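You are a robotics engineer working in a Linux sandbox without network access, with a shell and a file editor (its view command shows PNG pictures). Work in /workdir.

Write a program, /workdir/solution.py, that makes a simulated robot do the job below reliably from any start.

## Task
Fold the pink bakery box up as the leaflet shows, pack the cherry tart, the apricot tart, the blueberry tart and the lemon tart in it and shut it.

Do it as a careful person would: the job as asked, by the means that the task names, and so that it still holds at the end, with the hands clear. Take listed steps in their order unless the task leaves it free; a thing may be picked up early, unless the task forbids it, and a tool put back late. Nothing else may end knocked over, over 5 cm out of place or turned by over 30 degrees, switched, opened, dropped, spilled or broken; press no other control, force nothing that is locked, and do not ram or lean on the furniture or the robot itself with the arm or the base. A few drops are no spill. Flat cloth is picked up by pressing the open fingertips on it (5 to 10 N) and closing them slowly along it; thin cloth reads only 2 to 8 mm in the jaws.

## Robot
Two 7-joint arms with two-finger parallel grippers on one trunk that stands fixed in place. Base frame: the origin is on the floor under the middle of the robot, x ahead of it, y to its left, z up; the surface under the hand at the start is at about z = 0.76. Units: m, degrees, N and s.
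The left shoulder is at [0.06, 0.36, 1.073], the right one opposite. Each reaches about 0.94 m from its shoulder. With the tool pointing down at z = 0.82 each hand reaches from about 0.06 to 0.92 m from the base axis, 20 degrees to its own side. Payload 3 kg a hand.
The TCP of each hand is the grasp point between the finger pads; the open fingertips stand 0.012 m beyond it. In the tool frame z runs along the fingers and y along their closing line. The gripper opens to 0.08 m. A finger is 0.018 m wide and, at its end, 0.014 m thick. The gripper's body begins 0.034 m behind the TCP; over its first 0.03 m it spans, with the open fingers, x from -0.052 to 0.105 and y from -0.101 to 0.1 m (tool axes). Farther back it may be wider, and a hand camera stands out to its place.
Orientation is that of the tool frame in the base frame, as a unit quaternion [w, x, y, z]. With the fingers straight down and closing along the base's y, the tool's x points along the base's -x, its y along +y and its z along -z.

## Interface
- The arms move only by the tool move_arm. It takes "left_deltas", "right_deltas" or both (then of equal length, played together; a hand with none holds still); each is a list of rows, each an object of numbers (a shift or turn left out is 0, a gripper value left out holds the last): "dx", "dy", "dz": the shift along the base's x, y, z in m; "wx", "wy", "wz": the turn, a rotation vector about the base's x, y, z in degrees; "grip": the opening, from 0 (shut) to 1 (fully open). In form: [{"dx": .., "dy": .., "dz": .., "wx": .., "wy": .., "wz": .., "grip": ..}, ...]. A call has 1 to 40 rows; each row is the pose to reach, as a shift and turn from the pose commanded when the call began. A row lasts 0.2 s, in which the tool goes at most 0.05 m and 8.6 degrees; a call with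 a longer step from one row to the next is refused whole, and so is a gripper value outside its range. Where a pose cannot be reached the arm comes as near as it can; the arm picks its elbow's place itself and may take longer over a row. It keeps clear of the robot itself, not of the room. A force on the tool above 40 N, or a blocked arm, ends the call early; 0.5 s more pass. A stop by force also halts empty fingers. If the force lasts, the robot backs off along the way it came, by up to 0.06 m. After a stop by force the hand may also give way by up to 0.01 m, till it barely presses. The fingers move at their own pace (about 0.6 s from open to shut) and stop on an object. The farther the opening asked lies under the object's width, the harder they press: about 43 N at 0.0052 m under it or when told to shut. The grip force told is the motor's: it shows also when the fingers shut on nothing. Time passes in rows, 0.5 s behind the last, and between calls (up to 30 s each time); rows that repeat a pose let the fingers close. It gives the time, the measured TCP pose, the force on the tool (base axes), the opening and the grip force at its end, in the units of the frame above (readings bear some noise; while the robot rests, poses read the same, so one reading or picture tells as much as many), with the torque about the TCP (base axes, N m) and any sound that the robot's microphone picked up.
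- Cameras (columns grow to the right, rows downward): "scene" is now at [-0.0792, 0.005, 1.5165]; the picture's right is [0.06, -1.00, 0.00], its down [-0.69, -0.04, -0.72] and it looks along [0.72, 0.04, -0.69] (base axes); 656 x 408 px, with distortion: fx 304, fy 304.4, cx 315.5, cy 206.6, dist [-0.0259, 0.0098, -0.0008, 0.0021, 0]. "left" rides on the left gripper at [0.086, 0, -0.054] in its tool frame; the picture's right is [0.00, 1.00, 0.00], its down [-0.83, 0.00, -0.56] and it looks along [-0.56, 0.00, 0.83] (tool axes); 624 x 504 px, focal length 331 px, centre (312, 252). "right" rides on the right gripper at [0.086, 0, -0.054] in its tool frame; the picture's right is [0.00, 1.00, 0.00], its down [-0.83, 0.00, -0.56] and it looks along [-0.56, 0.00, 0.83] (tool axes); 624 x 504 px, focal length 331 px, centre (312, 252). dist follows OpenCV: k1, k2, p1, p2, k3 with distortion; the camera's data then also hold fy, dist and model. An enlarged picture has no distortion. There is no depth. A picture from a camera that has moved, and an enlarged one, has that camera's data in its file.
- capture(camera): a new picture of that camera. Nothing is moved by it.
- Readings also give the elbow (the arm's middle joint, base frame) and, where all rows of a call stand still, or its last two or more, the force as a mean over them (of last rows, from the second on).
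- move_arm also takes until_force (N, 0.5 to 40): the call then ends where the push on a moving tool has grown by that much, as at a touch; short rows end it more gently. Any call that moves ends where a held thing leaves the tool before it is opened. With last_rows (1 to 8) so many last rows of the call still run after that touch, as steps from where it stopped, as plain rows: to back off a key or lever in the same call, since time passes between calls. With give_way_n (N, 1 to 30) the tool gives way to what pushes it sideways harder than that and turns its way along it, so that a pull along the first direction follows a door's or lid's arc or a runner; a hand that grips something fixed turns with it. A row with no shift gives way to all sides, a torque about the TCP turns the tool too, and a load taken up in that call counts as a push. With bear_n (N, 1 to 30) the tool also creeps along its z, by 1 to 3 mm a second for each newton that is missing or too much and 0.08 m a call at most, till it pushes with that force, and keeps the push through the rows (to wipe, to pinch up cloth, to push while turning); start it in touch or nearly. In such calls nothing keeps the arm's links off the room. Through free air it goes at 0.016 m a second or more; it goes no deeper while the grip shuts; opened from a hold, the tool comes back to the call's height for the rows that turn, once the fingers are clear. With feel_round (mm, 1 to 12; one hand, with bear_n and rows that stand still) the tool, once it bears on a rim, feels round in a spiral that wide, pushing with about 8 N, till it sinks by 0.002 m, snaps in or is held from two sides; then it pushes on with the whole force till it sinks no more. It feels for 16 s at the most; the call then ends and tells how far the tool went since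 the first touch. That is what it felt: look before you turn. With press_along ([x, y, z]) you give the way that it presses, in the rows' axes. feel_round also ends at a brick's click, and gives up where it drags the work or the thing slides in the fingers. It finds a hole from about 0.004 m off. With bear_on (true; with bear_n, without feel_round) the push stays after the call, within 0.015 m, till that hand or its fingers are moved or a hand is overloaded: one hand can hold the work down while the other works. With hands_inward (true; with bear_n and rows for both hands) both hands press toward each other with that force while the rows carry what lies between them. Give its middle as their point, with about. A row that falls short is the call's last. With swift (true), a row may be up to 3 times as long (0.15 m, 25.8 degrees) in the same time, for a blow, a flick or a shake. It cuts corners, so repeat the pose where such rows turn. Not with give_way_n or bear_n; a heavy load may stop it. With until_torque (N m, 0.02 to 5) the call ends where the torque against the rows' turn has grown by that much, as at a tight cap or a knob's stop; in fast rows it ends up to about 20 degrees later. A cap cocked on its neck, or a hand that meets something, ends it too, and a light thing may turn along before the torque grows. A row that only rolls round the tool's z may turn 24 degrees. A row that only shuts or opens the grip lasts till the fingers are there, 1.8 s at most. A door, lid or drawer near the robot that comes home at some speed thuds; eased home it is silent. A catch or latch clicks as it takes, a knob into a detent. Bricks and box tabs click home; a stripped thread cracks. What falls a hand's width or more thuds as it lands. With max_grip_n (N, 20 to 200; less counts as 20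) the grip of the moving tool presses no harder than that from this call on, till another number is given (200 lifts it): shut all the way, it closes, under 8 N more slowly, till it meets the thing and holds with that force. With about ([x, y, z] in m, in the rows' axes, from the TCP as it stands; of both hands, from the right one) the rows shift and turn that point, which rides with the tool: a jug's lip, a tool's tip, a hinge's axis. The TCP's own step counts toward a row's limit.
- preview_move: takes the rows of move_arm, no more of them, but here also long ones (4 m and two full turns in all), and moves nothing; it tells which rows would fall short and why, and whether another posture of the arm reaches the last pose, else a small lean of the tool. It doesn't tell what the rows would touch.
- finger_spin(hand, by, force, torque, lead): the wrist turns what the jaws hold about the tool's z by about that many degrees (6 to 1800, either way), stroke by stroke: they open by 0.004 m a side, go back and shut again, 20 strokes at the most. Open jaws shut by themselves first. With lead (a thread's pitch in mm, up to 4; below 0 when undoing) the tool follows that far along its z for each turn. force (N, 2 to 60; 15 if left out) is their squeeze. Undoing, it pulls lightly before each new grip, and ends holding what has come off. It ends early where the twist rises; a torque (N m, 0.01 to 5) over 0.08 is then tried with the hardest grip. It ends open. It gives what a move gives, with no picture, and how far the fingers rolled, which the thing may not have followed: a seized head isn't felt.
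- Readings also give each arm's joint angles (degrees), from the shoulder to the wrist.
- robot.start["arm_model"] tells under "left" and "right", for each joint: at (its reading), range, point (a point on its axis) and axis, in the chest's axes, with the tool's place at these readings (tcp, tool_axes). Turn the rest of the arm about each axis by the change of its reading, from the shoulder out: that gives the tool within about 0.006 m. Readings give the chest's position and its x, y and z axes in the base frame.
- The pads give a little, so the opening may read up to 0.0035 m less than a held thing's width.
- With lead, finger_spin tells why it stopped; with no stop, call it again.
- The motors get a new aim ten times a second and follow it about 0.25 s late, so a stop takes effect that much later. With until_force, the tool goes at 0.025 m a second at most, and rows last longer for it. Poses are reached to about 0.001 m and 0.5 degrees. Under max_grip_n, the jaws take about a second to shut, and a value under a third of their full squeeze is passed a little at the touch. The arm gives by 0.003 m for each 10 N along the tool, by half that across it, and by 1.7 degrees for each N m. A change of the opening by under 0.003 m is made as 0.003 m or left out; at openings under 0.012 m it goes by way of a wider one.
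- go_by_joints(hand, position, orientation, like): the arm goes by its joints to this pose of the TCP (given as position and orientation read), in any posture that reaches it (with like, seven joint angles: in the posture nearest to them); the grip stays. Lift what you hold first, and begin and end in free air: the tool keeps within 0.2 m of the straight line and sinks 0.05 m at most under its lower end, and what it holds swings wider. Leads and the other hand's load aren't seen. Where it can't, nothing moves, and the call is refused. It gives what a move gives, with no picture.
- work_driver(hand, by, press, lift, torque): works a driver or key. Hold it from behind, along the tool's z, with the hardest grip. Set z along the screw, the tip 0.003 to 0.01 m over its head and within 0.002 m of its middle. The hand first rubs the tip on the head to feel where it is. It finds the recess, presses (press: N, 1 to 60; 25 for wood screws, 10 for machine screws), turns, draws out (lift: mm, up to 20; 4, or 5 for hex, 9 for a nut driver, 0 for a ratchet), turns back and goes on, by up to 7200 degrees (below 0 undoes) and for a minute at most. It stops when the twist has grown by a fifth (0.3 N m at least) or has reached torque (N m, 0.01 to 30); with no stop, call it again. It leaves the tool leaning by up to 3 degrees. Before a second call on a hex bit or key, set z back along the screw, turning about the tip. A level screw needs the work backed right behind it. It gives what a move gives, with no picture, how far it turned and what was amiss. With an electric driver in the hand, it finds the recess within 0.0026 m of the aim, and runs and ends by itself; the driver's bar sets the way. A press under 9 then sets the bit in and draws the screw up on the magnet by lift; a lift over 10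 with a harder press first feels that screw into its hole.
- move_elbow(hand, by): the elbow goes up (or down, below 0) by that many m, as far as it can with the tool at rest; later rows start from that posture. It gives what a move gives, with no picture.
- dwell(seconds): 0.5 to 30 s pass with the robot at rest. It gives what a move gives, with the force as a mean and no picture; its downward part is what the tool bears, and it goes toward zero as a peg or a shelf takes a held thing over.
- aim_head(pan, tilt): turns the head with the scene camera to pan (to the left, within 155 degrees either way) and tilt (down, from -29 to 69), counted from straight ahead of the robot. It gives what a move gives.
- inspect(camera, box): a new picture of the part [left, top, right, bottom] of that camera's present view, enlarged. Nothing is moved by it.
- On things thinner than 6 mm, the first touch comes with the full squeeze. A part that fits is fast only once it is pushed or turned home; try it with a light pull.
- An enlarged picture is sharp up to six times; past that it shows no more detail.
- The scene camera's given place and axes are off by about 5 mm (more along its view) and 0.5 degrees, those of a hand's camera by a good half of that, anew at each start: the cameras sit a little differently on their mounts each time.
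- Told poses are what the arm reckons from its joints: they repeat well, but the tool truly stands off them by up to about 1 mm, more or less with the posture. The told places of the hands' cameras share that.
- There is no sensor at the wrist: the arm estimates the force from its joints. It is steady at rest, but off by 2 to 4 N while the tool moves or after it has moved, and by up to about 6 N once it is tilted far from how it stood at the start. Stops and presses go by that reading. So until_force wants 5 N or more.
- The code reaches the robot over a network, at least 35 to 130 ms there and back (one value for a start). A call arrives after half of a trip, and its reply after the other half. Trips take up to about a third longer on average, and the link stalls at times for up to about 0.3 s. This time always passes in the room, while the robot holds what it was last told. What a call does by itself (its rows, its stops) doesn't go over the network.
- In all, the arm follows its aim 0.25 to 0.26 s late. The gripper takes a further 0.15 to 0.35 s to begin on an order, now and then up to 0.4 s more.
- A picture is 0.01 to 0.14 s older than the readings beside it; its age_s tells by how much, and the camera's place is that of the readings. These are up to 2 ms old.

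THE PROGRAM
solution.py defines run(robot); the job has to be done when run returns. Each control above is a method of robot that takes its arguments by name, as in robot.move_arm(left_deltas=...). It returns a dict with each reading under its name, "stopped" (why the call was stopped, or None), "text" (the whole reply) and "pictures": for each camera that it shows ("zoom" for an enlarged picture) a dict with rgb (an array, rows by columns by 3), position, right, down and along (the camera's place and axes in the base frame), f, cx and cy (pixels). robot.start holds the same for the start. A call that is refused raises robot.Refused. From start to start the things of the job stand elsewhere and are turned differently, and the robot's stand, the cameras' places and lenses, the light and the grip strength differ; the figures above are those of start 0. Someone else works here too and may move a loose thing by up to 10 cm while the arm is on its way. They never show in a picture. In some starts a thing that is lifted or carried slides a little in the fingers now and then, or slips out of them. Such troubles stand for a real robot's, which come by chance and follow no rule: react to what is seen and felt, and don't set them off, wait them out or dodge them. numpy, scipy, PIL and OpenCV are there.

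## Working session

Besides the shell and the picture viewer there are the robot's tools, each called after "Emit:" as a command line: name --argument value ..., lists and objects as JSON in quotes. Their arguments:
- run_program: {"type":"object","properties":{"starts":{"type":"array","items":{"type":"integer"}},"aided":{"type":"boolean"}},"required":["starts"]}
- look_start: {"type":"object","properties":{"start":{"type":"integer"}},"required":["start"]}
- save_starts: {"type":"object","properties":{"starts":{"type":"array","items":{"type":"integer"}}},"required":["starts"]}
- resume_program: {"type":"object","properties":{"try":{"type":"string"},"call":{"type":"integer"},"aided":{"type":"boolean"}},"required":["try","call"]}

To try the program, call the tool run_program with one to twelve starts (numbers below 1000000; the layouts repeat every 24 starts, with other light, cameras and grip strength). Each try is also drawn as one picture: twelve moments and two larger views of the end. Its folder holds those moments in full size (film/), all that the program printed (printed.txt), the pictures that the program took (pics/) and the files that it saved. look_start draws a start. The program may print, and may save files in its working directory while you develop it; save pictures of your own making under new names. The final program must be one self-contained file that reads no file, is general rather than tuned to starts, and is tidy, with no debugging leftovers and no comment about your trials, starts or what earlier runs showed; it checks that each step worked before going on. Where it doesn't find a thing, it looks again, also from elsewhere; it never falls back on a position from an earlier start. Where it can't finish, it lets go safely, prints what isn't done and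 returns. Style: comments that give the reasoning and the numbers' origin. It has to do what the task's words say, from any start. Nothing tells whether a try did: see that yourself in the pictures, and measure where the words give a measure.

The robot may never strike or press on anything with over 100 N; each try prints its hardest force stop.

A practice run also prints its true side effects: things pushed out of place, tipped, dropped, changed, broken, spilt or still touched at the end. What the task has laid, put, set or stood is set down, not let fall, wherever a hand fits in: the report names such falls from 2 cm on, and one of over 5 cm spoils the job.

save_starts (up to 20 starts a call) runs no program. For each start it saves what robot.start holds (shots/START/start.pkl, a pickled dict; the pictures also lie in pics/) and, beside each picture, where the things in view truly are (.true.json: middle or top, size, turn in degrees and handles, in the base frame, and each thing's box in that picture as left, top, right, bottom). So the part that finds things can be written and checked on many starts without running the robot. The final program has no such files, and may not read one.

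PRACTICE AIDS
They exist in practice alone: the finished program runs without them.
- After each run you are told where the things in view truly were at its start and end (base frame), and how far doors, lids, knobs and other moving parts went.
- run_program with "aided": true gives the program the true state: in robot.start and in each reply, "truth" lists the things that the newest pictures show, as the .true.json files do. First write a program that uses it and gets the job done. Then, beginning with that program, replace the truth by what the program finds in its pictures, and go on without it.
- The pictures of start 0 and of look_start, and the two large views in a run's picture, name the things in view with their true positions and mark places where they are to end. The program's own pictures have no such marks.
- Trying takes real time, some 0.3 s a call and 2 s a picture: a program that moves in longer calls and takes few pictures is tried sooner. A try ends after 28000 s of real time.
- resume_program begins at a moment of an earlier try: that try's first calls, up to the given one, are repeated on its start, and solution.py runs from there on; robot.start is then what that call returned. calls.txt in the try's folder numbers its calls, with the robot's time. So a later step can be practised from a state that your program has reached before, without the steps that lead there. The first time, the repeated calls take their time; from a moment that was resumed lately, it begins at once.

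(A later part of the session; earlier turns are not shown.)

View /workdir/runs/065_start20/film.png

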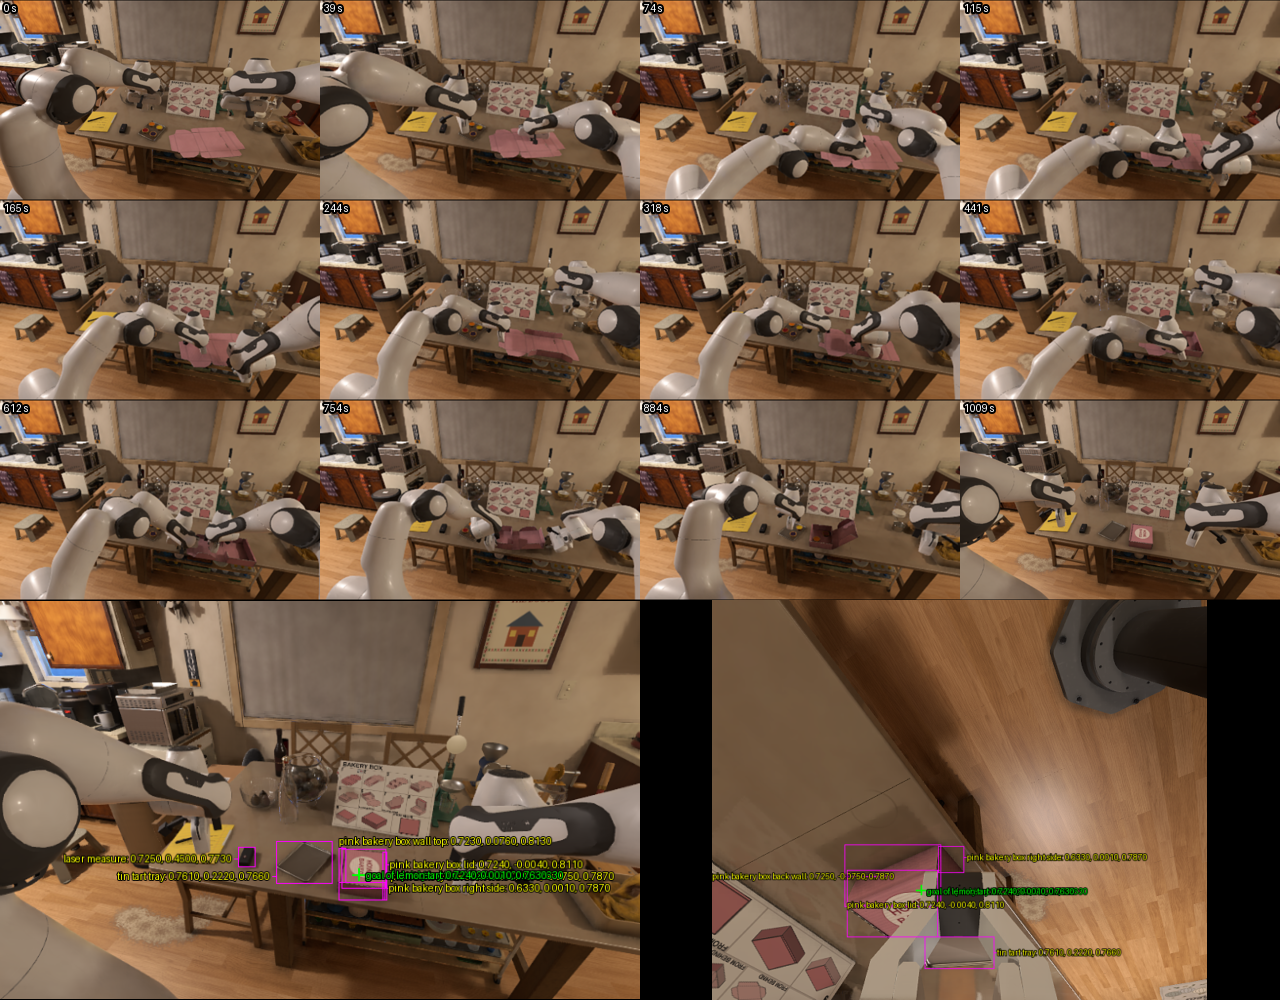

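```bash
cd /workdir; wc -l src/*.py; cat src/p5_pack.py
```

```text
  207 src/p1_arms.py
  299 src/p2_eyes.py
  155 src/p3_watch.py
  493 src/p4_fold.py
  320 src/p5_pack.py
 1474 total
# Places for the tarts (u, v). They leave a finger's width between them, and room for the flap.
SLOTS = [(u, v) for v in (0.034, -0.028) for u in (-0.035, 0.035)]
TART_GRIP = TABLE + 0.0255    # TCP height: the pads take the crust and the palm clears the walls


def on_lid(back, lid, r):
    """In (v, height): the point of the lid r from its crease, and the way out of the lid's top."""
    point = np.array([END + WALL * cos(back) + r * cos(back + lid), WALL * sin(back) + r * sin(back + lid)])
    return point, np.array([sin(back + lid), -cos(back + lid)])


class Job(Fold):
    """Packing and shutting. For these the box stands beside the tray with its lid to the right."""

    def packing_needs(self, box):
        # Where the tray is so near that the right hand reaches two tarts, it fills the back slots.
        near = sum(self.arms.slack("right", place, upright(0)) > 0.01 for place in self.tarts.values())
        return dict(left=[(box.at(*SLOTS[2 if near > 1 else 0], 0.025), tool(box, 90, -5))],
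                    right=[(box.at(0, -END, 0.038), tool(box, 0))], supported=[box.at(SIDE, -0.038)],
                    clear=[box.at(u, -0.1) for u in (-SIDE, 0, SIDE)])

    # The back wall

    def raise_back(self):
        # The box goes right beside the tray, so that is looked at again first.
        self.find_tray(self.view("left", self.tray[0][0] - 0.08, self.tray[0][1]))
        self.park("left", 0.55)
        self.station(180, self.packing_needs)
        self.side_grip("left", RIGHT)
        self.confirm(v=-0.15)
        if self.box["back"] < 10:
            self.lift_lid()
            self.box["back"] = 17.0
            self.look("back", v=-0.15)
        self.swing_back()
        self.box["back"] = 45.0
        self.let_go("left")
        self.look("back", v=-0.08)

    def lift_lid(self):
        """Takes the lid by its near wing and swings it up round the back wall's crease, far enough that
        a finger fits under it afterwards."""
        def at(part):
            point, top = on_lid(42 * part, 5 * part, 0.102 + 0.001 * part)
            axes = self.box.axes @ turn(X * (23 * part - 15)) @ turn(Y * -5) @ upright(-90)
            return self.box.at(0.083, *(point - top * 0.035)), axes

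        self.pinch("right", *at(0), 0.04, max_grip_n=20)
        self.arms.move("right", [*map(at, np.linspace(0, 1, 14)), *[at(1)] * 20, *map(at, np.linspace(1, 0.4, 6))])
        self.let_go("right")

    def swing_back(self):
        """Pushes the lid up from beneath with both fingers till the back wall stands upright."""
        along, up = tip_ways(50)

        def at(back, lid):
            r = np.interp(back, [11, 90], [0.120, 0.130])
            # While the lid is flatter than the fingers, its end rides on their backs.
            point, top = on_lid(back, lid, r if back + lid >= 40 else 0.1446)
            tip = point + CARD / 2 * top + along * (0 if back + lid >= 40 else 0.1446 - r)
            tip -= up * 0.009 * np.clip(-4 * up @ top, -1, 1)
            return self.box.at(0, *(tip - along * TIP)), tool(self.box, 90, 50)

        first = int(max(11, self.box["back"] - 8))
        place, axes = at(first, 0)
        behind = place + self.box.axes @ Y * 0.045
        self.travel("right", behind + Z * 0.1, axes, 0.056)
        self.arms.enter("right", behind, axes)
        self.arms.move("right", [at(first, 0)], step=0.02)
        self.arms.move("right", [*(at(back, back / 8) for back in range(first, 90, 3)), *[at(90, 18)] * 15])
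        self.arms.move("right", [at(back, back / 7 - 6) for back in range(85, 35, -5)])
        self.arms.fly("right", [(self.arms.aim["right"][0] + self.box.axes @ Y * 0.09, axes)])

    # The tarts

    def packed(self, name):
        u, v, _ = (self.tarts[name] - self.box.at(0, 0)) @ self.box.axes
        return abs(u) < SIDE - 0.025 and -0.038 < v < END - 0.025

    def putting(self, hand, slot, lean):
        """The pose that sets a tart down. The hand leans 10 degrees at most here, as its palm is just
        above the walls; a tart that was taken with more lean touches with its edge."""
        s = 1 if hand == "left" else -1
        place = self.box.at(*slot, TART_GRIP - 0.001 - LEVEL + 0.02 * sin(max(0, lean - 10)))
        return place, tool(self.box, 90 * s, -s * min(lean, 10))

    def way_to_pack(self, name, slot):
        """The best (merit, hand, orientation, lean) to take a tart with for a slot."""
        place = self.tarts[name] * [1, 1, 0] + Z * TART_GRIP
        others = np.array([self.tarts[other] for other in self.tarts if other != name]) - place
        best = (-np.inf,)
        for hand in HANDS:
            low, high = self.arms.yaw_range(hand, place)
            for lean in (0, 5, 10, 15, 20):
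                reach = self.arms.slack(hand, *self.putting(hand, slot, lean))
                for yaw in range(-90, 91, 10):
                    axes = upright(yaw) @ turn(Y * -lean)
                    # The open fingers fill 30 to 46 mm from the middle; a tart's radius is 25 mm.
                    beside = np.maximum(abs(abs(others @ upright(yaw))[:, :2] - [0, 0.038]) - [0.009, 0.008], 0)
                    room = np.linalg.norm(beside, axis=1).min() - 0.025
                    merit = min(reach, self.arms.slack(hand, place, axes), 0.01) + min(room, 0.005) - 1e-4 * lean
                    merit -= 1e-5 * abs(yaw - (-90 if hand == "left" else 90)) + 0.002 * (hand == "right")
                    if low < yaw < high and merit > best[0]:
                        best = merit, hand, axes, lean
        return best

    def choose_slot(self, name):
        """The slot for this tart that leaves the others within reach of theirs too."""
        waiting = [name] + [other for other in TARTS if other != name and not self.packed(other)]
        free = sorted(SLOTS, key=lambda slot: -min([np.linalg.norm((self.box.at(*slot) - self.tarts[other])[:2])
                                                    for other in TARTS if other not in waiting], default=0))
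        free = free[:len(waiting)]
        merit = {(tart, slot): self.way_to_pack(tart, slot)[0] for tart in waiting for slot in free}
        return max(itertools.permutations(free), key=lambda slots: sorted(merit[pair] for pair in zip(waiting, slots)))[0]

    def spot(self, name):
        """Finds a tart anew: where it was, then on the way to the box, then all round."""
        here, middle = self.tarts[name], self.box.at(0, 0)
        for place in (here, (here + middle) / 2, middle, here + 0.2 * Y, here + 0.1 * X):
            hand = "left" if place[1] > -0.15 else "right"
            self.park(OTHER[hand])
            picture = self.view(hand, place[0] - 0.04, place[1], height=0.32)
            if np.linalg.norm(place - middle) < 0.1:
                box, support = self.match(picture, self.box)
                self.box = box if support > 0.55 else self.box
            seen = find_tarts(picture, picture.place)
            self.tarts.update(seen)
            if name in seen:
                return
        raise Snag("the %s tart is not to be seen" % name)

    def pick(self, name, hand, axes):
        """Grips a tart. The last look is from just above, in case it was moved meanwhile."""
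        arms = self.arms
        for _ in range(3):
            place = self.tarts[name] * [1, 1, 0] + Z * TART_GRIP
            arms.fly(hand, [(place + Z * 0.085, axes, 0.06)])
            seen = find_tarts(self.picture(hand), place)
            if name not in seen:
                raise Snag("the %s tart is not under the hand" % name)
            self.tarts[name] = seen[name]
            if np.linalg.norm((seen[name] - place)[:2]) < 0.006:
                break
        place = self.tarts[name] * [1, 1, 0] + Z * TART_GRIP
        arms.fly(hand, [(place + Z * 0.025, axes)])
        arms.enter(hand, place, axes)
        # The crust gives 1 mm for about 0.55 N, so 5 mm under its width hold it with 3 N; 7 N would dent it.
        # The jaws take a second to settle, and ignore changes of less than 3 mm.
        for width in (0.045, 0.044, 0.043):
            arms.grip(hand, width)
            arms.wait(1.0)
            if arms.reply[hand + "_grasp_force"] > 1.2:
                return place
            arms.grip(hand, 0.053)
        raise Snag("the %s tart was not gripped" % name)

    def holds_tart(self, hand):
        """Where the jaws feel nothing, they close by 3 mm more to make sure."""
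        if self.arms.reply[hand + "_grasp_force"] < 0.5:
            self.arms.grip(hand, max(0.041, self.arms.opening(hand) - 0.003))
            self.arms.wait(1.0)
        return self.arms.reply[hand + "_grasp_force"] >= 0.5

    def bring(self, hand, place, axes):
        """Carries a tart to above place: just over the other tarts, and higher only near the box's walls."""
        def raised(point, orientation, *_):
            gap = (abs((point - self.box.at(0, 0)) @ self.box.axes)[:2] - [SIDE, END]).max()
            height = TART_GRIP + np.interp(gap, [0.06, 0.1], [WALL + 0.008, 0.027])
            return np.array([*point[:2], height]), orientation

        line = [self.arms.aim[hand], *self.arms.rows(hand, [(place, axes)], 0.02)]
        self.arms.move(hand, [raised(*pose) for pose in line], step=0.025)
        if not self.holds_tart(hand):
            raise Snag("the tart has slipped out of the fingers")

    def set_down(self, hand, place, axes):
        self.arms.move(hand, [(place + Z * 0.012, axes)], step=0.012)
        if self.holds_tart(hand):
            self.arms.move(hand, [(place, axes)], step=0.003)
        self.arms.grip(hand, 0.055)
        self.arms.rise(hand, 0.09)

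    def pack(self, name):
        self.spot(name)
        if self.packed(name):
            return
        slot = self.choose_slot(name)
        _, hand, axes, lean = self.way_to_pack(name, slot)
        self.park(OTHER[hand])
        place = self.pick(name, hand, axes)
        put = self.putting(hand, slot, lean)
        try:
            self.bring(hand, *put)
            if not self.picture(hand).bears_out(self.box):
                raise Snag("the box has moved")
        except Snag:
            # A tart that is still in the jaws goes back, so that the hand is free to look.
            if self.holds_tart(hand):
                self.bring(hand, place, axes)
                self.set_down(hand, place, axes)
            raise
        self.set_down(hand, *put)
        self.tarts[name] = put[0]
        self.spot(name)

    # Shutting

    def lid_push(self, back, lid, r):
        """Wide open jaws behind the lid: one finger pushes the lid at r, and as that tips over, the hand
        rights itself so that the other finger keeps the back wall upright."""
        lean = min(50, np.degrees(np.arccos(min(1, (0.069 * sin(lid) + CARD / 2) / FULL))))
        along, up = tip_ways(lean)
        point, top = on_lid(back, lid, r)
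        tip = point + top * (CARD / 2 + max(0, -FINGER * up @ top))
        return self.box.at(0.02, *(tip - up * FULL / 2 - along * TIP)), tool(self.box, 180, lean), FULL

    def flap_push(self, lid, flap, off=0.0):
        """The left fingertips on the flap, 27 mm from its crease."""
        along, up = tip_ways(-25)
        angle = 90 + lid + flap
        tip = on_lid(90, lid, LID)[0] + 0.027 * np.array([cos(angle), sin(angle)])
        tip += (CARD / 2 + off) * np.array([sin(angle), -cos(angle)])
        return self.box.at(0, *(tip - 0.008 * up - 0.011 * along)), tool(self.box, 90, -25), 0.024

    def shut(self):
        arms = self.arms
        self.station(180, self.packing_needs)
        self.park("left")
        self.look("back", v=-0.08)
        # The left fingertips press on the front wall, lying low to stay clear of the flap.
        along, up = tip_ways(-47)
        self.touch_down("left", self.box.at(0, *([-0.073, WALL + CARD / 2] + up * 0.008 - along * TIP)),
                        tool(self.box, 90, -47), 0.048)
        arms.bear("left", 18)
        self.confirm(v=-0.12)
        backward = self.box.axes @ Y
        first = int(min(self.box["back"], 80))
        place, axes, _ = self.lid_push(first, self.box["lid"] + 3, 0.122)
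        self.travel("right", place + backward * 0.06 + Z * 0.06, axes, FULL)
        arms.move("right", [(place + backward * 0.04, axes), (place, axes)], step=0.02)
        arms.move("right", [self.lid_push(back, 5 + (back - 47) / 8, 0.122) for back in np.linspace(first, 90, 13)])
        arms.move("right", [self.lid_push(90, 13, r) for r in np.linspace(0.122, 0.069, 8)])
        arms.move("right", [self.lid_push(90, lid, 0.069) for lid in np.linspace(15, 65, 30)])
        # The flap would land on the front wall, so it is bent in and led down inside.
        arms.rise("left", 0.012)
        arms.shift("left", -backward * 0.03)
        arms.fly("left", [self.flap_push(65, 70, 0.025), self.flap_push(65, 70, 0.01)])
        arms.move("left", [self.flap_push(65, flap) for flap in np.linspace(68, 106, 14)])
        for lid in (68, 71, 74, 77):
            arms.move("right", [self.lid_push(90, lid, 0.069)])
            arms.move("left", [self.flap_push(lid, np.interp(lid, [65, 77], [106, 101]))])
        arms.move("left", [self.flap_push(77, 101, 0.006)])
        arms.shift("left", Z * 0.01 - backward * 0.02)
        arms.move("right", [self.lid_push(90, lid, 0.069) for lid in (79, 81, 83, 85, 87, 88, 89, 90, 90, 90)])
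        arms.shift("right", (backward + Z) * 0.01)
        arms.shift("right", backward * 0.03 + Z * 0.08)
        self.box.update(back=88.0, lid=92.0, flap=88.0)
        self.park("left")
        self.look("back", v=0.0)

    # The whole job

    def steps(self):
        """In order: what is to be done, how, how to tell that it is, and the panels that it moves."""
        def folding(what, do, panels, least, also=lambda: True):
            return what, do, lambda: all(self.box[name] > least for name in panels) and also(), panels

        sides, wings = ([(kind, s) for s in (LEFT, RIGHT)] for kind in ("side", "wing"))
        ears = [("ear", s, e) for s in (LEFT, RIGHT) for e in (FRONT, BACK)]
        return [("find the blank and the tarts", self.survey, lambda: self.edge is not None, []),
                folding("lift the sides", self.lift_sides, sides, 22),
                folding("stand the sides up", self.crease_sides, sides, 83),
                folding("fold the ears in", self.fold_ears, ears, 77),
                folding("roll the front wall in", self.fold_front, ["front"], 80, lambda: self.box["inner"] > 160),
                folding("fold the wings", self.fold_wings, wings, 87),
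                folding("fold the flap", self.fold_flap, ["flap"], 55),
                folding("raise the back wall", self.raise_back, ["back"], 26),
                *[("pack the %s tart" % name, lambda name=name: self.pack(name), lambda name=name: self.packed(name), [])
                  for name in TARTS],
                folding("shut the lid", self.shut, ["back"], 83, lambda: self.box["lid"] > 83)]

    def attempt(self, what, do, done, panels):
        """Up to four goes at a step. After a snag both hands let go, and the box is looked at again."""
        snagged = False
        for _ in range(4):
            try:
                if snagged:
                    self.withdraw()
                    if self.edge is not None:
                        self.look(*panels)
                    snagged = False
                if not done():
                    do()
                if done():
                    return
            except (Snag, self.robot.Refused) as snag:
                print("Trying to %s: %s." % (what, snag))
                snagged = True
        raise GiveUp("could not " + what)

    def withdraw(self):
        for hand in reversed(HANDS):
            self.let_go(hand)
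        self.park("left")


def run(robot):
    job = Job(robot)
    steps = job.steps()
    try:
        while steps:
            job.attempt(*steps[0])
            del steps[0]
    except GiveUp as reason:
        print("Stopped: %s. Not done: %s." % (reason, "; ".join(what for what, *_ in steps)))
    try:
        job.withdraw()
        job.park("right", 0.25)
    except (Snag, robot.Refused) as snag:
        print("The hands could not be taken quite clear: %s." % snag)
```

```bash
cd /workdir; cat src/p1_arms.py src/p3_watch.py
```

```text
"""Fold the pink bakery box, pack the four tarts in it and shut it.

Card springs back by about 40 % of a fold, so every panel is bent well past its place while
the other hand pins the blank. The box is followed by fitting a hinged model of it to the
pink outline in the hand cameras' pictures. Units: m, degrees, N.
"""
import itertools
import re

import cv2
import numpy as np
from scipy.spatial.transform import Rotation

X, Y, Z = np.eye(3)
DOWN = np.diag([-1.0, 1.0, -1.0])   # fingers down, closing along y, camera toward the robot
HANDS = ("left", "right")
OTHER = {"left": "right", "right": "left"}

# The gripper, from the robot's description.
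TIP = 0.012        # the fingertips stand this far beyond the TCP
FINGER = 0.0135    # thickness of a fingertip along the closing line
FULL = 0.08        # widest opening
CAMERA = np.array([0.086, 0.0, -0.054])


class Snag(Exception):
    """A step did not go as planned; it may be tried again after a new look."""


class GiveUp(Exception):
    """The job cannot be finished."""


def sin(degrees):
    return np.sin(np.radians(degrees))


def cos(degrees):
    return np.cos(np.radians(degrees))


def wrap(degrees, middle=0.0):
    """The same direction within 180 degrees of middle."""
    return (degrees - middle + 180) % 360 - 180 + middle


def turn(vector):
    """Matrix of a rotation vector in degrees."""
    return Rotation.from_rotvec(np.radians(vector)).as_matrix()


def turn_vector(matrix):
    return np.degrees(Rotation.from_matrix(matrix).as_rotvec())


def upright(yaw):
    """Fingers straight down, turned by yaw from DOWN."""
    return turn(Z * yaw) @ DOWN


class Arms:
    """Absolute waypoints on top of move_arm's relative rows."""

    def __init__(self, robot):
        self.robot = robot
        self.reply = robot.start
        chest = np.array(robot.start["chest position"])
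        self.shoulder = {hand: chest + robot.start["arm_model"][hand]["point"][1] for hand in HANDS}
        self.aim = {hand: self.pose(hand) for hand in HANDS}
        self.pressing = dict.fromkeys(HANDS, 0.0)
        self.clicks = 0

    def pose(self, hand):
        w, x, y, z = self.reply[hand + "_orientation"]
        return np.array(self.reply[hand + "_position"]), Rotation.from_quat([x, y, z, w]).as_matrix()

    def opening(self, hand):
        return self.reply[hand + "_opening"]

    def slack(self, hand, place, axes):
        """Reach to spare at a pose. By the arm model the wrist lies 0.21 m behind the TCP and
        0.088 m beside the tool's axis, and gets 0.72 m from the shoulder at the most."""
        away = place - 0.21 * axes[:, 2] - self.shoulder[hand]
        along = away @ axes[:, 2]
        return 0.71 - np.hypot(along, np.sqrt((away ** 2).sum(-1) - along ** 2) - 0.088)

    def yaw_range(self, hand, place):
        """Yaws that the last joint allows here, with 15 degrees to spare at each end."""
        away = place - self.shoulder[hand]
        low, high = (-106, 196) if hand == "right" else (-196, 106)
        return np.degrees(np.arctan2(away[1], away[0])) + np.array([low, high])

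    def lean_and_yaw(self, hand, place, axes):
        """Splits an orientation, so that turns can be led the way round that the wrist allows."""
        side = np.cross(-Z, axes[:, 2])
        lean = side * np.degrees(np.arccos(min(1.0, -axes[2, 2]))) / max(np.linalg.norm(side), 1e-9)
        flat = turn(lean).T @ axes @ DOWN
        yaw = np.degrees(np.arctan2(flat[1, 0], flat[0, 0]))
        return np.append(lean, wrap(yaw, self.yaw_range(hand, place).mean()))

    def rows(self, hand, way, step):
        """Waypoints (place, axes[, opening]) cut into rows of at most step and 8 degrees."""
        place, axes = self.aim[hand]
        angles = self.lean_and_yaw(hand, place, axes)
        rows = []
        for goal, goal_axes, *opening in way:
            goal_angles = self.lean_and_yaw(hand, goal, goal_axes)
            change = goal_angles - angles
            sweep = np.linalg.norm(change[:3]) + abs(change[3])
            count = int(max(np.linalg.norm(goal - place) / step, sweep / 8.2) - 1e-6) + 1
            for part in np.arange(1, count + 1) / count:
                now = angles + change * part
                rows.append((place + (goal - place) * part, turn(now[:3]) @ upright(now[3]), opening))
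            place, angles = goal, goal_angles
        return rows

    def play(self, rows, loaded=False, **options):
        """Plays rows, given per hand. True if until_force ended them; other stops are snags."""
        while any(rows.values()):
            deltas = {hand: [] for hand in rows}
            for hand in rows:
                place, axes = self.aim[hand]
                for goal, goal_axes, opening in rows[hand][:40]:
                    spin = turn_vector(goal_axes @ axes.T)
                    if np.linalg.norm(spin) > 170:
                        break
                    row = dict(zip(("dx", "dy", "dz", "wx", "wy", "wz"), [*(goal - place), *spin]))
                    row.update({"grip": np.clip(width / FULL, 0, 1) for width in opening})
                    deltas[hand].append({key: float(value) for key, value in row.items()})
            done = min(map(len, deltas.values()))
            self.reply = self.robot.move_arm(
                **{hand + "_deltas": deltas[hand][:done] for hand in rows}, **options)
            text, stopped = self.reply["text"], self.reply["stopped"]
            self.clicks += sum(line.count("click") for line in text.splitlines() if line.startswith("heard"))
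            # After a stop, a press or a pose out of reach the robot's aim is no longer the last row.
            lost = stopped or "bear_n" in options or "out of reach" in text
            for hand in rows:
                self.aim[hand] = self.pose(hand) if lost else rows[hand][done - 1][:2]
            if stopped and "as much as was asked" in stopped:
                return True
            if stopped and "left the tool" in stopped and not loaded:
                # Card that slides off a pushing finger is reported like a lost load: go on.
                done = int(re.search(r"row (\d+)", stopped).group(1))
            elif stopped:
                raise Snag(stopped.split(";")[0])
            rows = {hand: rows[hand][done:] for hand in rows}
        return False

    def move(self, hand, way, step=0.045, **options):
        return self.play({hand: self.rows(hand, way, step)}, **options)

    def fly(self, hand, way, step=0.045):
        """A move that ends in free air, where the reading is the best knowledge of the aim."""
        self.move(hand, way, step)
        self.aim[hand] = self.pose(hand)

    def shift(self, hand, by, *opening, **options):
        place, axes = self.aim[hand]
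        return self.move(hand, [(place + by, axes, *opening)], **options)

    def grip(self, hand, opening, **options):
        self.move(hand, [(*self.aim[hand], opening)] * 2, **options)
        return self.opening(hand)

    def wait(self, seconds):
        self.reply = self.robot.dwell(seconds=seconds)

    def feel(self, hand, by, force=6):
        """Creeps until a touch. Stops act 0.25 s late, so 1.5 mm rows overrun by only 2 mm."""
        return self.shift(hand, by, step=0.0015, until_force=force)

    def enter(self, hand, place, axes):
        """Goes slowly to a pose among the card walls, where nothing should be touched."""
        if self.move(hand, [(place, axes)], step=0.005, until_force=10):
            raise Snag("the %s hand met something on its way in" % hand)
        self.aim[hand] = self.pose(hand)

    def bear(self, hand, force):
        """Presses down and keeps pressing while the other hand works."""
        self.shift(hand, -0.002 * Z, bear_n=force, bear_on=True, press_along=[0, 0, -1])
        self.pressing[hand] = force

    def release(self, hand, opening):
        """Opens the jaws. The arm gives 0.3 mm a newton, so a pressing hand backs off by that much
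        meanwhile, or it would drop onto the work."""
        force, self.pressing[hand] = self.pressing[hand], 0.0
        place, axes = self.aim[hand]
        self.move(hand, [(place + Z * 0.0004 * force, axes, opening)] * 2, max_grip_n=200)

    def rise(self, hand, by, *opening):
        """Up and off the work; slowly at first, as a pressing hand is aimed 10 mm too deep."""
        place, axes = self.aim[hand]
        first = min(by, 0.018)
        rows = self.rows(hand, [(place + Z * first, axes, *opening)], 0.006)
        self.play({hand: rows + [(place + Z * height, axes, opening) for height in
                                 np.linspace(first, by, int((by - first) / 0.03) + 2)[1:]]})
        self.aim[hand] = self.pose(hand)

    def view(self, hand, spot, yaw=0.0, lean=14.0):
        """Brings a hand's camera to spot, or as near as it reaches. The camera looks 34 degrees
        off the fingers; leaning the hand turns it toward straight down."""
        axes = turn(Z * yaw) @ turn(Y * lean) @ DOWN
        place = spot - axes @ CAMERA
        while self.slack(hand, place, axes) < 0.005:
            away = (place - self.shoulder[hand]) * [1, 1, 0]
            place = place - 0.005 * away / np.linalg.norm(away)
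        self.fly(hand, [(place, axes, 0.0)])
class Watch:
    """What the robot knows of the box, the tarts and the table, and how it looks at them."""

    def __init__(self, robot):
        self.robot = robot
        self.arms = Arms(robot)
        self.mounts = {hand: np.zeros(6) for hand in HANDS}
        self.box = Box(dict.fromkeys(["x", "y", "yaw", *PANELS], 0.0))
        self.edge = None      # x of the table's near edge
        self.tarts = {}       # last seen places
        self.tray = None      # its middle and axes

    def robot_parts(self, hand):
        """Point sets whose hulls cover what of the robot can get into a hand's picture."""
        def block(xs, ys, zs):
            return np.array([(x, y, z) for x in xs for y in ys for z in zs])

        parts = []
        for which in HANDS:
            place, axes = self.arms.pose(which)
            pad = self.arms.opening(which) / 2
            own = [np.vstack([block((-0.011, 0.011), (s * (pad - 0.001), s * (pad + thick)), [z])
                              for thick, z in ((0.015, 0.013), (0.028, -0.034))]) for s in (-1, 1)]
            if which != hand:
                own += [block((-0.033, 0.033), (-0.105, 0.105), (-0.034, -0.11)),
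                        block((-0.055, 0.11), (-0.03, 0.03), (-0.05, -0.11)),
                        block((-0.055, 0.055), (-0.055, 0.055), (-0.11, -0.28))]
            parts += [points @ axes.T + place for points in own]
        return parts

    def picture(self, hand):
        shot = self.robot.capture(camera=hand)["pictures"][hand]
        return Picture(shot, self.mounts[hand], self.robot_parts(hand))

    def view(self, hand, x, y, yaw=0.0, lean=14.0, height=0.36):
        """A picture from above (x, y). From 0.36 m the whole blank fits in, at about 1 mm a pixel."""
        self.clear(hand)
        self.arms.view(hand, np.array([x, y, TABLE + height]), yaw, lean)
        return self.picture(hand)

    def roof(self):
        """A TCP height at which a hand passes over the box."""
        return max(LEVEL + WALL, np.vstack(self.box.outlines())[:, 2].max()) + 0.05

    def clear(self, hand):
        place, _ = self.arms.aim[hand]
        if place[2] < self.roof() - 0.01:
            self.arms.rise(hand, self.roof() - place[2] + 0.01)

    def travel(self, hand, place, axes, opening):
        """To a pose above the work, over the box rather than through it."""
        self.clear(hand)
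        over = np.array([*place[:2], max(place[2], self.roof())])
        self.arms.fly(hand, [(over, axes, opening), (place, axes)])

    def park(self, hand, away=0.45):
        """Aside from the box, high enough to pass over anything on the table."""
        s = 1 if hand == "left" else -1
        place = np.array([0.5, self.box["y"] + s * away, TABLE + 0.26])
        if np.linalg.norm(place - self.arms.aim[hand][0]) > 0.02:
            self.travel(hand, place, upright(-60 * s), 0.0)

    def survey(self):
        """Finds the blank, the tarts and the table's edge, and how the cameras truly sit."""
        pictures = [self.view("left", 0.6, 0.22)]
        self.find_tray(pictures[0])
        for x, y in ((0.6, -0.28), (0.6, -0.55), (0.75, -0.3)):
            picture = self.view("right", x, y)
            pictures.append(picture)
            rough = search(picture, self.box, picture.place * [1, 1, 0] + [0.1, 0, LEVEL], range(0, 360, 5))
            box, support = fit([picture], rough, {"x": 0.02, "y": 0.02, "yaw": 5})
            if support > 0.3:
                break
        else:
            raise GiveUp("no flat pink box was found")
        self.box = box
        self.edge = find_table_edge(pictures)
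        # A camera's error turns with its hand, so views from opposite sides tell it from the box's place.
        x, y, _ = box.at(0, 0.06)
        pictures = [self.view("right", x - 0.04, y), self.view("right", x + 0.03, y - 0.05, 180, 20)]
        self.arms.view("right", np.array([0.55, y - 0.3, TABLE + 0.36]), 90)
        pictures += [self.view("left", x - 0.03, y + 0.25, -90, 5), self.view("left", x - 0.08, y + 0.2)]
        self.box, _ = fit(pictures, box, {"x": 0.02, "y": 0.02, "yaw": 5}, list(self.mounts.values()))
        self.park("left")

    def find_tray(self, picture):
        """Finds the tray by its tarts, looking from further places until all four are seen."""
        seen = {}
        for y in (0.4, 0.05, 0.6, None):
            seen.update(find_tarts(picture, picture.place + 0.1 * X))
            if len(seen) == len(TARTS):
                # The tarts stand in a rectangle that is longer the way the tray is.
                places = np.array([*seen.values()])
                self.tarts, self.tray = seen, (places.mean(0), np.linalg.svd(places - places.mean(0))[2][:2].T)
                return
            if y is not None:
                picture = self.view("left", 0.68, y)
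        raise GiveUp("only these tarts were found: " + ", ".join(seen))

    def tray_gap(self, points):
        """How far points keep from the tray, which measures 0.19 by 0.145 m."""
        middle, axes = self.tray
        return (abs((points - middle) @ axes) - [0.095, 0.0725]).max(-1)

    def likeliest(self, picture, box, name):
        """Tries all angles of a panel, and with the front or back wall those of what hangs on it.
        Where the picture does not tell them apart, the expected ones win."""
        names = {"front": ["front", "inner"], "back": ["back", "lid"]}.get(name, [name])
        limits = {"front": (-3, 95), "inner": (-3, 183), "back": (-3, 95)}
        step = 3 if len(names) == 1 else 8

        def angles(name):
            low, high = limits.get(name, (-40, 125))
            return [angle for angle in box[name] + np.arange(-60, 61) * step if low < angle < high]

        def merit(trial):
            line = 500 * picture.ear_line(trial, name) if name[0] == "ear" else 0
            return picture.agreement(trial) + line - 2 * sum(abs(trial[name] - box[name]) for name in names)

        return max((box.but(dict(zip(names, values))) for values in itertools.product(*map(angles, names))), key=merit), names

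    def match(self, picture, box, unsure=()):
        """Fits the box to a picture. The panels in unsure may stand at any angle."""
        leeway = {"x": 0.01, "y": 0.01, "yaw": 3.0}
        box, _ = fit([picture], box, leeway, reaches=(12, 8, 5))
        leeway.update({name: 2.0 for name in PANELS if box[name]})
        for name in unsure:
            box, names = self.likeliest(picture, box, name)
            leeway.update(dict.fromkeys(names, 6.0))
        return fit([picture], box, leeway, reaches=(8, 5, 3, 3))

    def look(self, *unsure, hand="right", v=-0.06):
        """Finds the box anew, from above the point of its middle line that lies v to the left.
        A true fit has 85 % of its contour or more on edges; a poorer one gets a second opinion."""
        fits = []
        for dx, dy in ((-0.04, 0.0), (-0.09, -0.05), (0.02, -0.08)):
            x, y, _ = self.box.facing().at(0, v)
            picture = self.view(hand, x + dx, y + (dy if hand == "right" else -dy))
            fits.append(self.match(picture, self.box, unsure))
            if fits[-1][1] < 0.8:
                moved = search(picture, self.box, self.box.at(0, 0), range(-45, 46, 5))
                fits.append(self.match(picture, moved, unsure))
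            box, support = max(fits, key=lambda fitted: fitted[1])
            if support > 0.75:
                break
        if support < 0.5:
            raise Snag("the box does not look as it should")
        self.box = box

    def confirm(self, *unsure, **where):
        """Looks again once a hand holds the box, in case it was moved while that hand was on its way."""
        before = self.box
        self.look(*unsure, **where)
        if max(np.linalg.norm(self.box.at(0, v) - before.at(0, v)) for v in (0, 0.15)) > 0.015:
            raise Snag("the box has moved")
```

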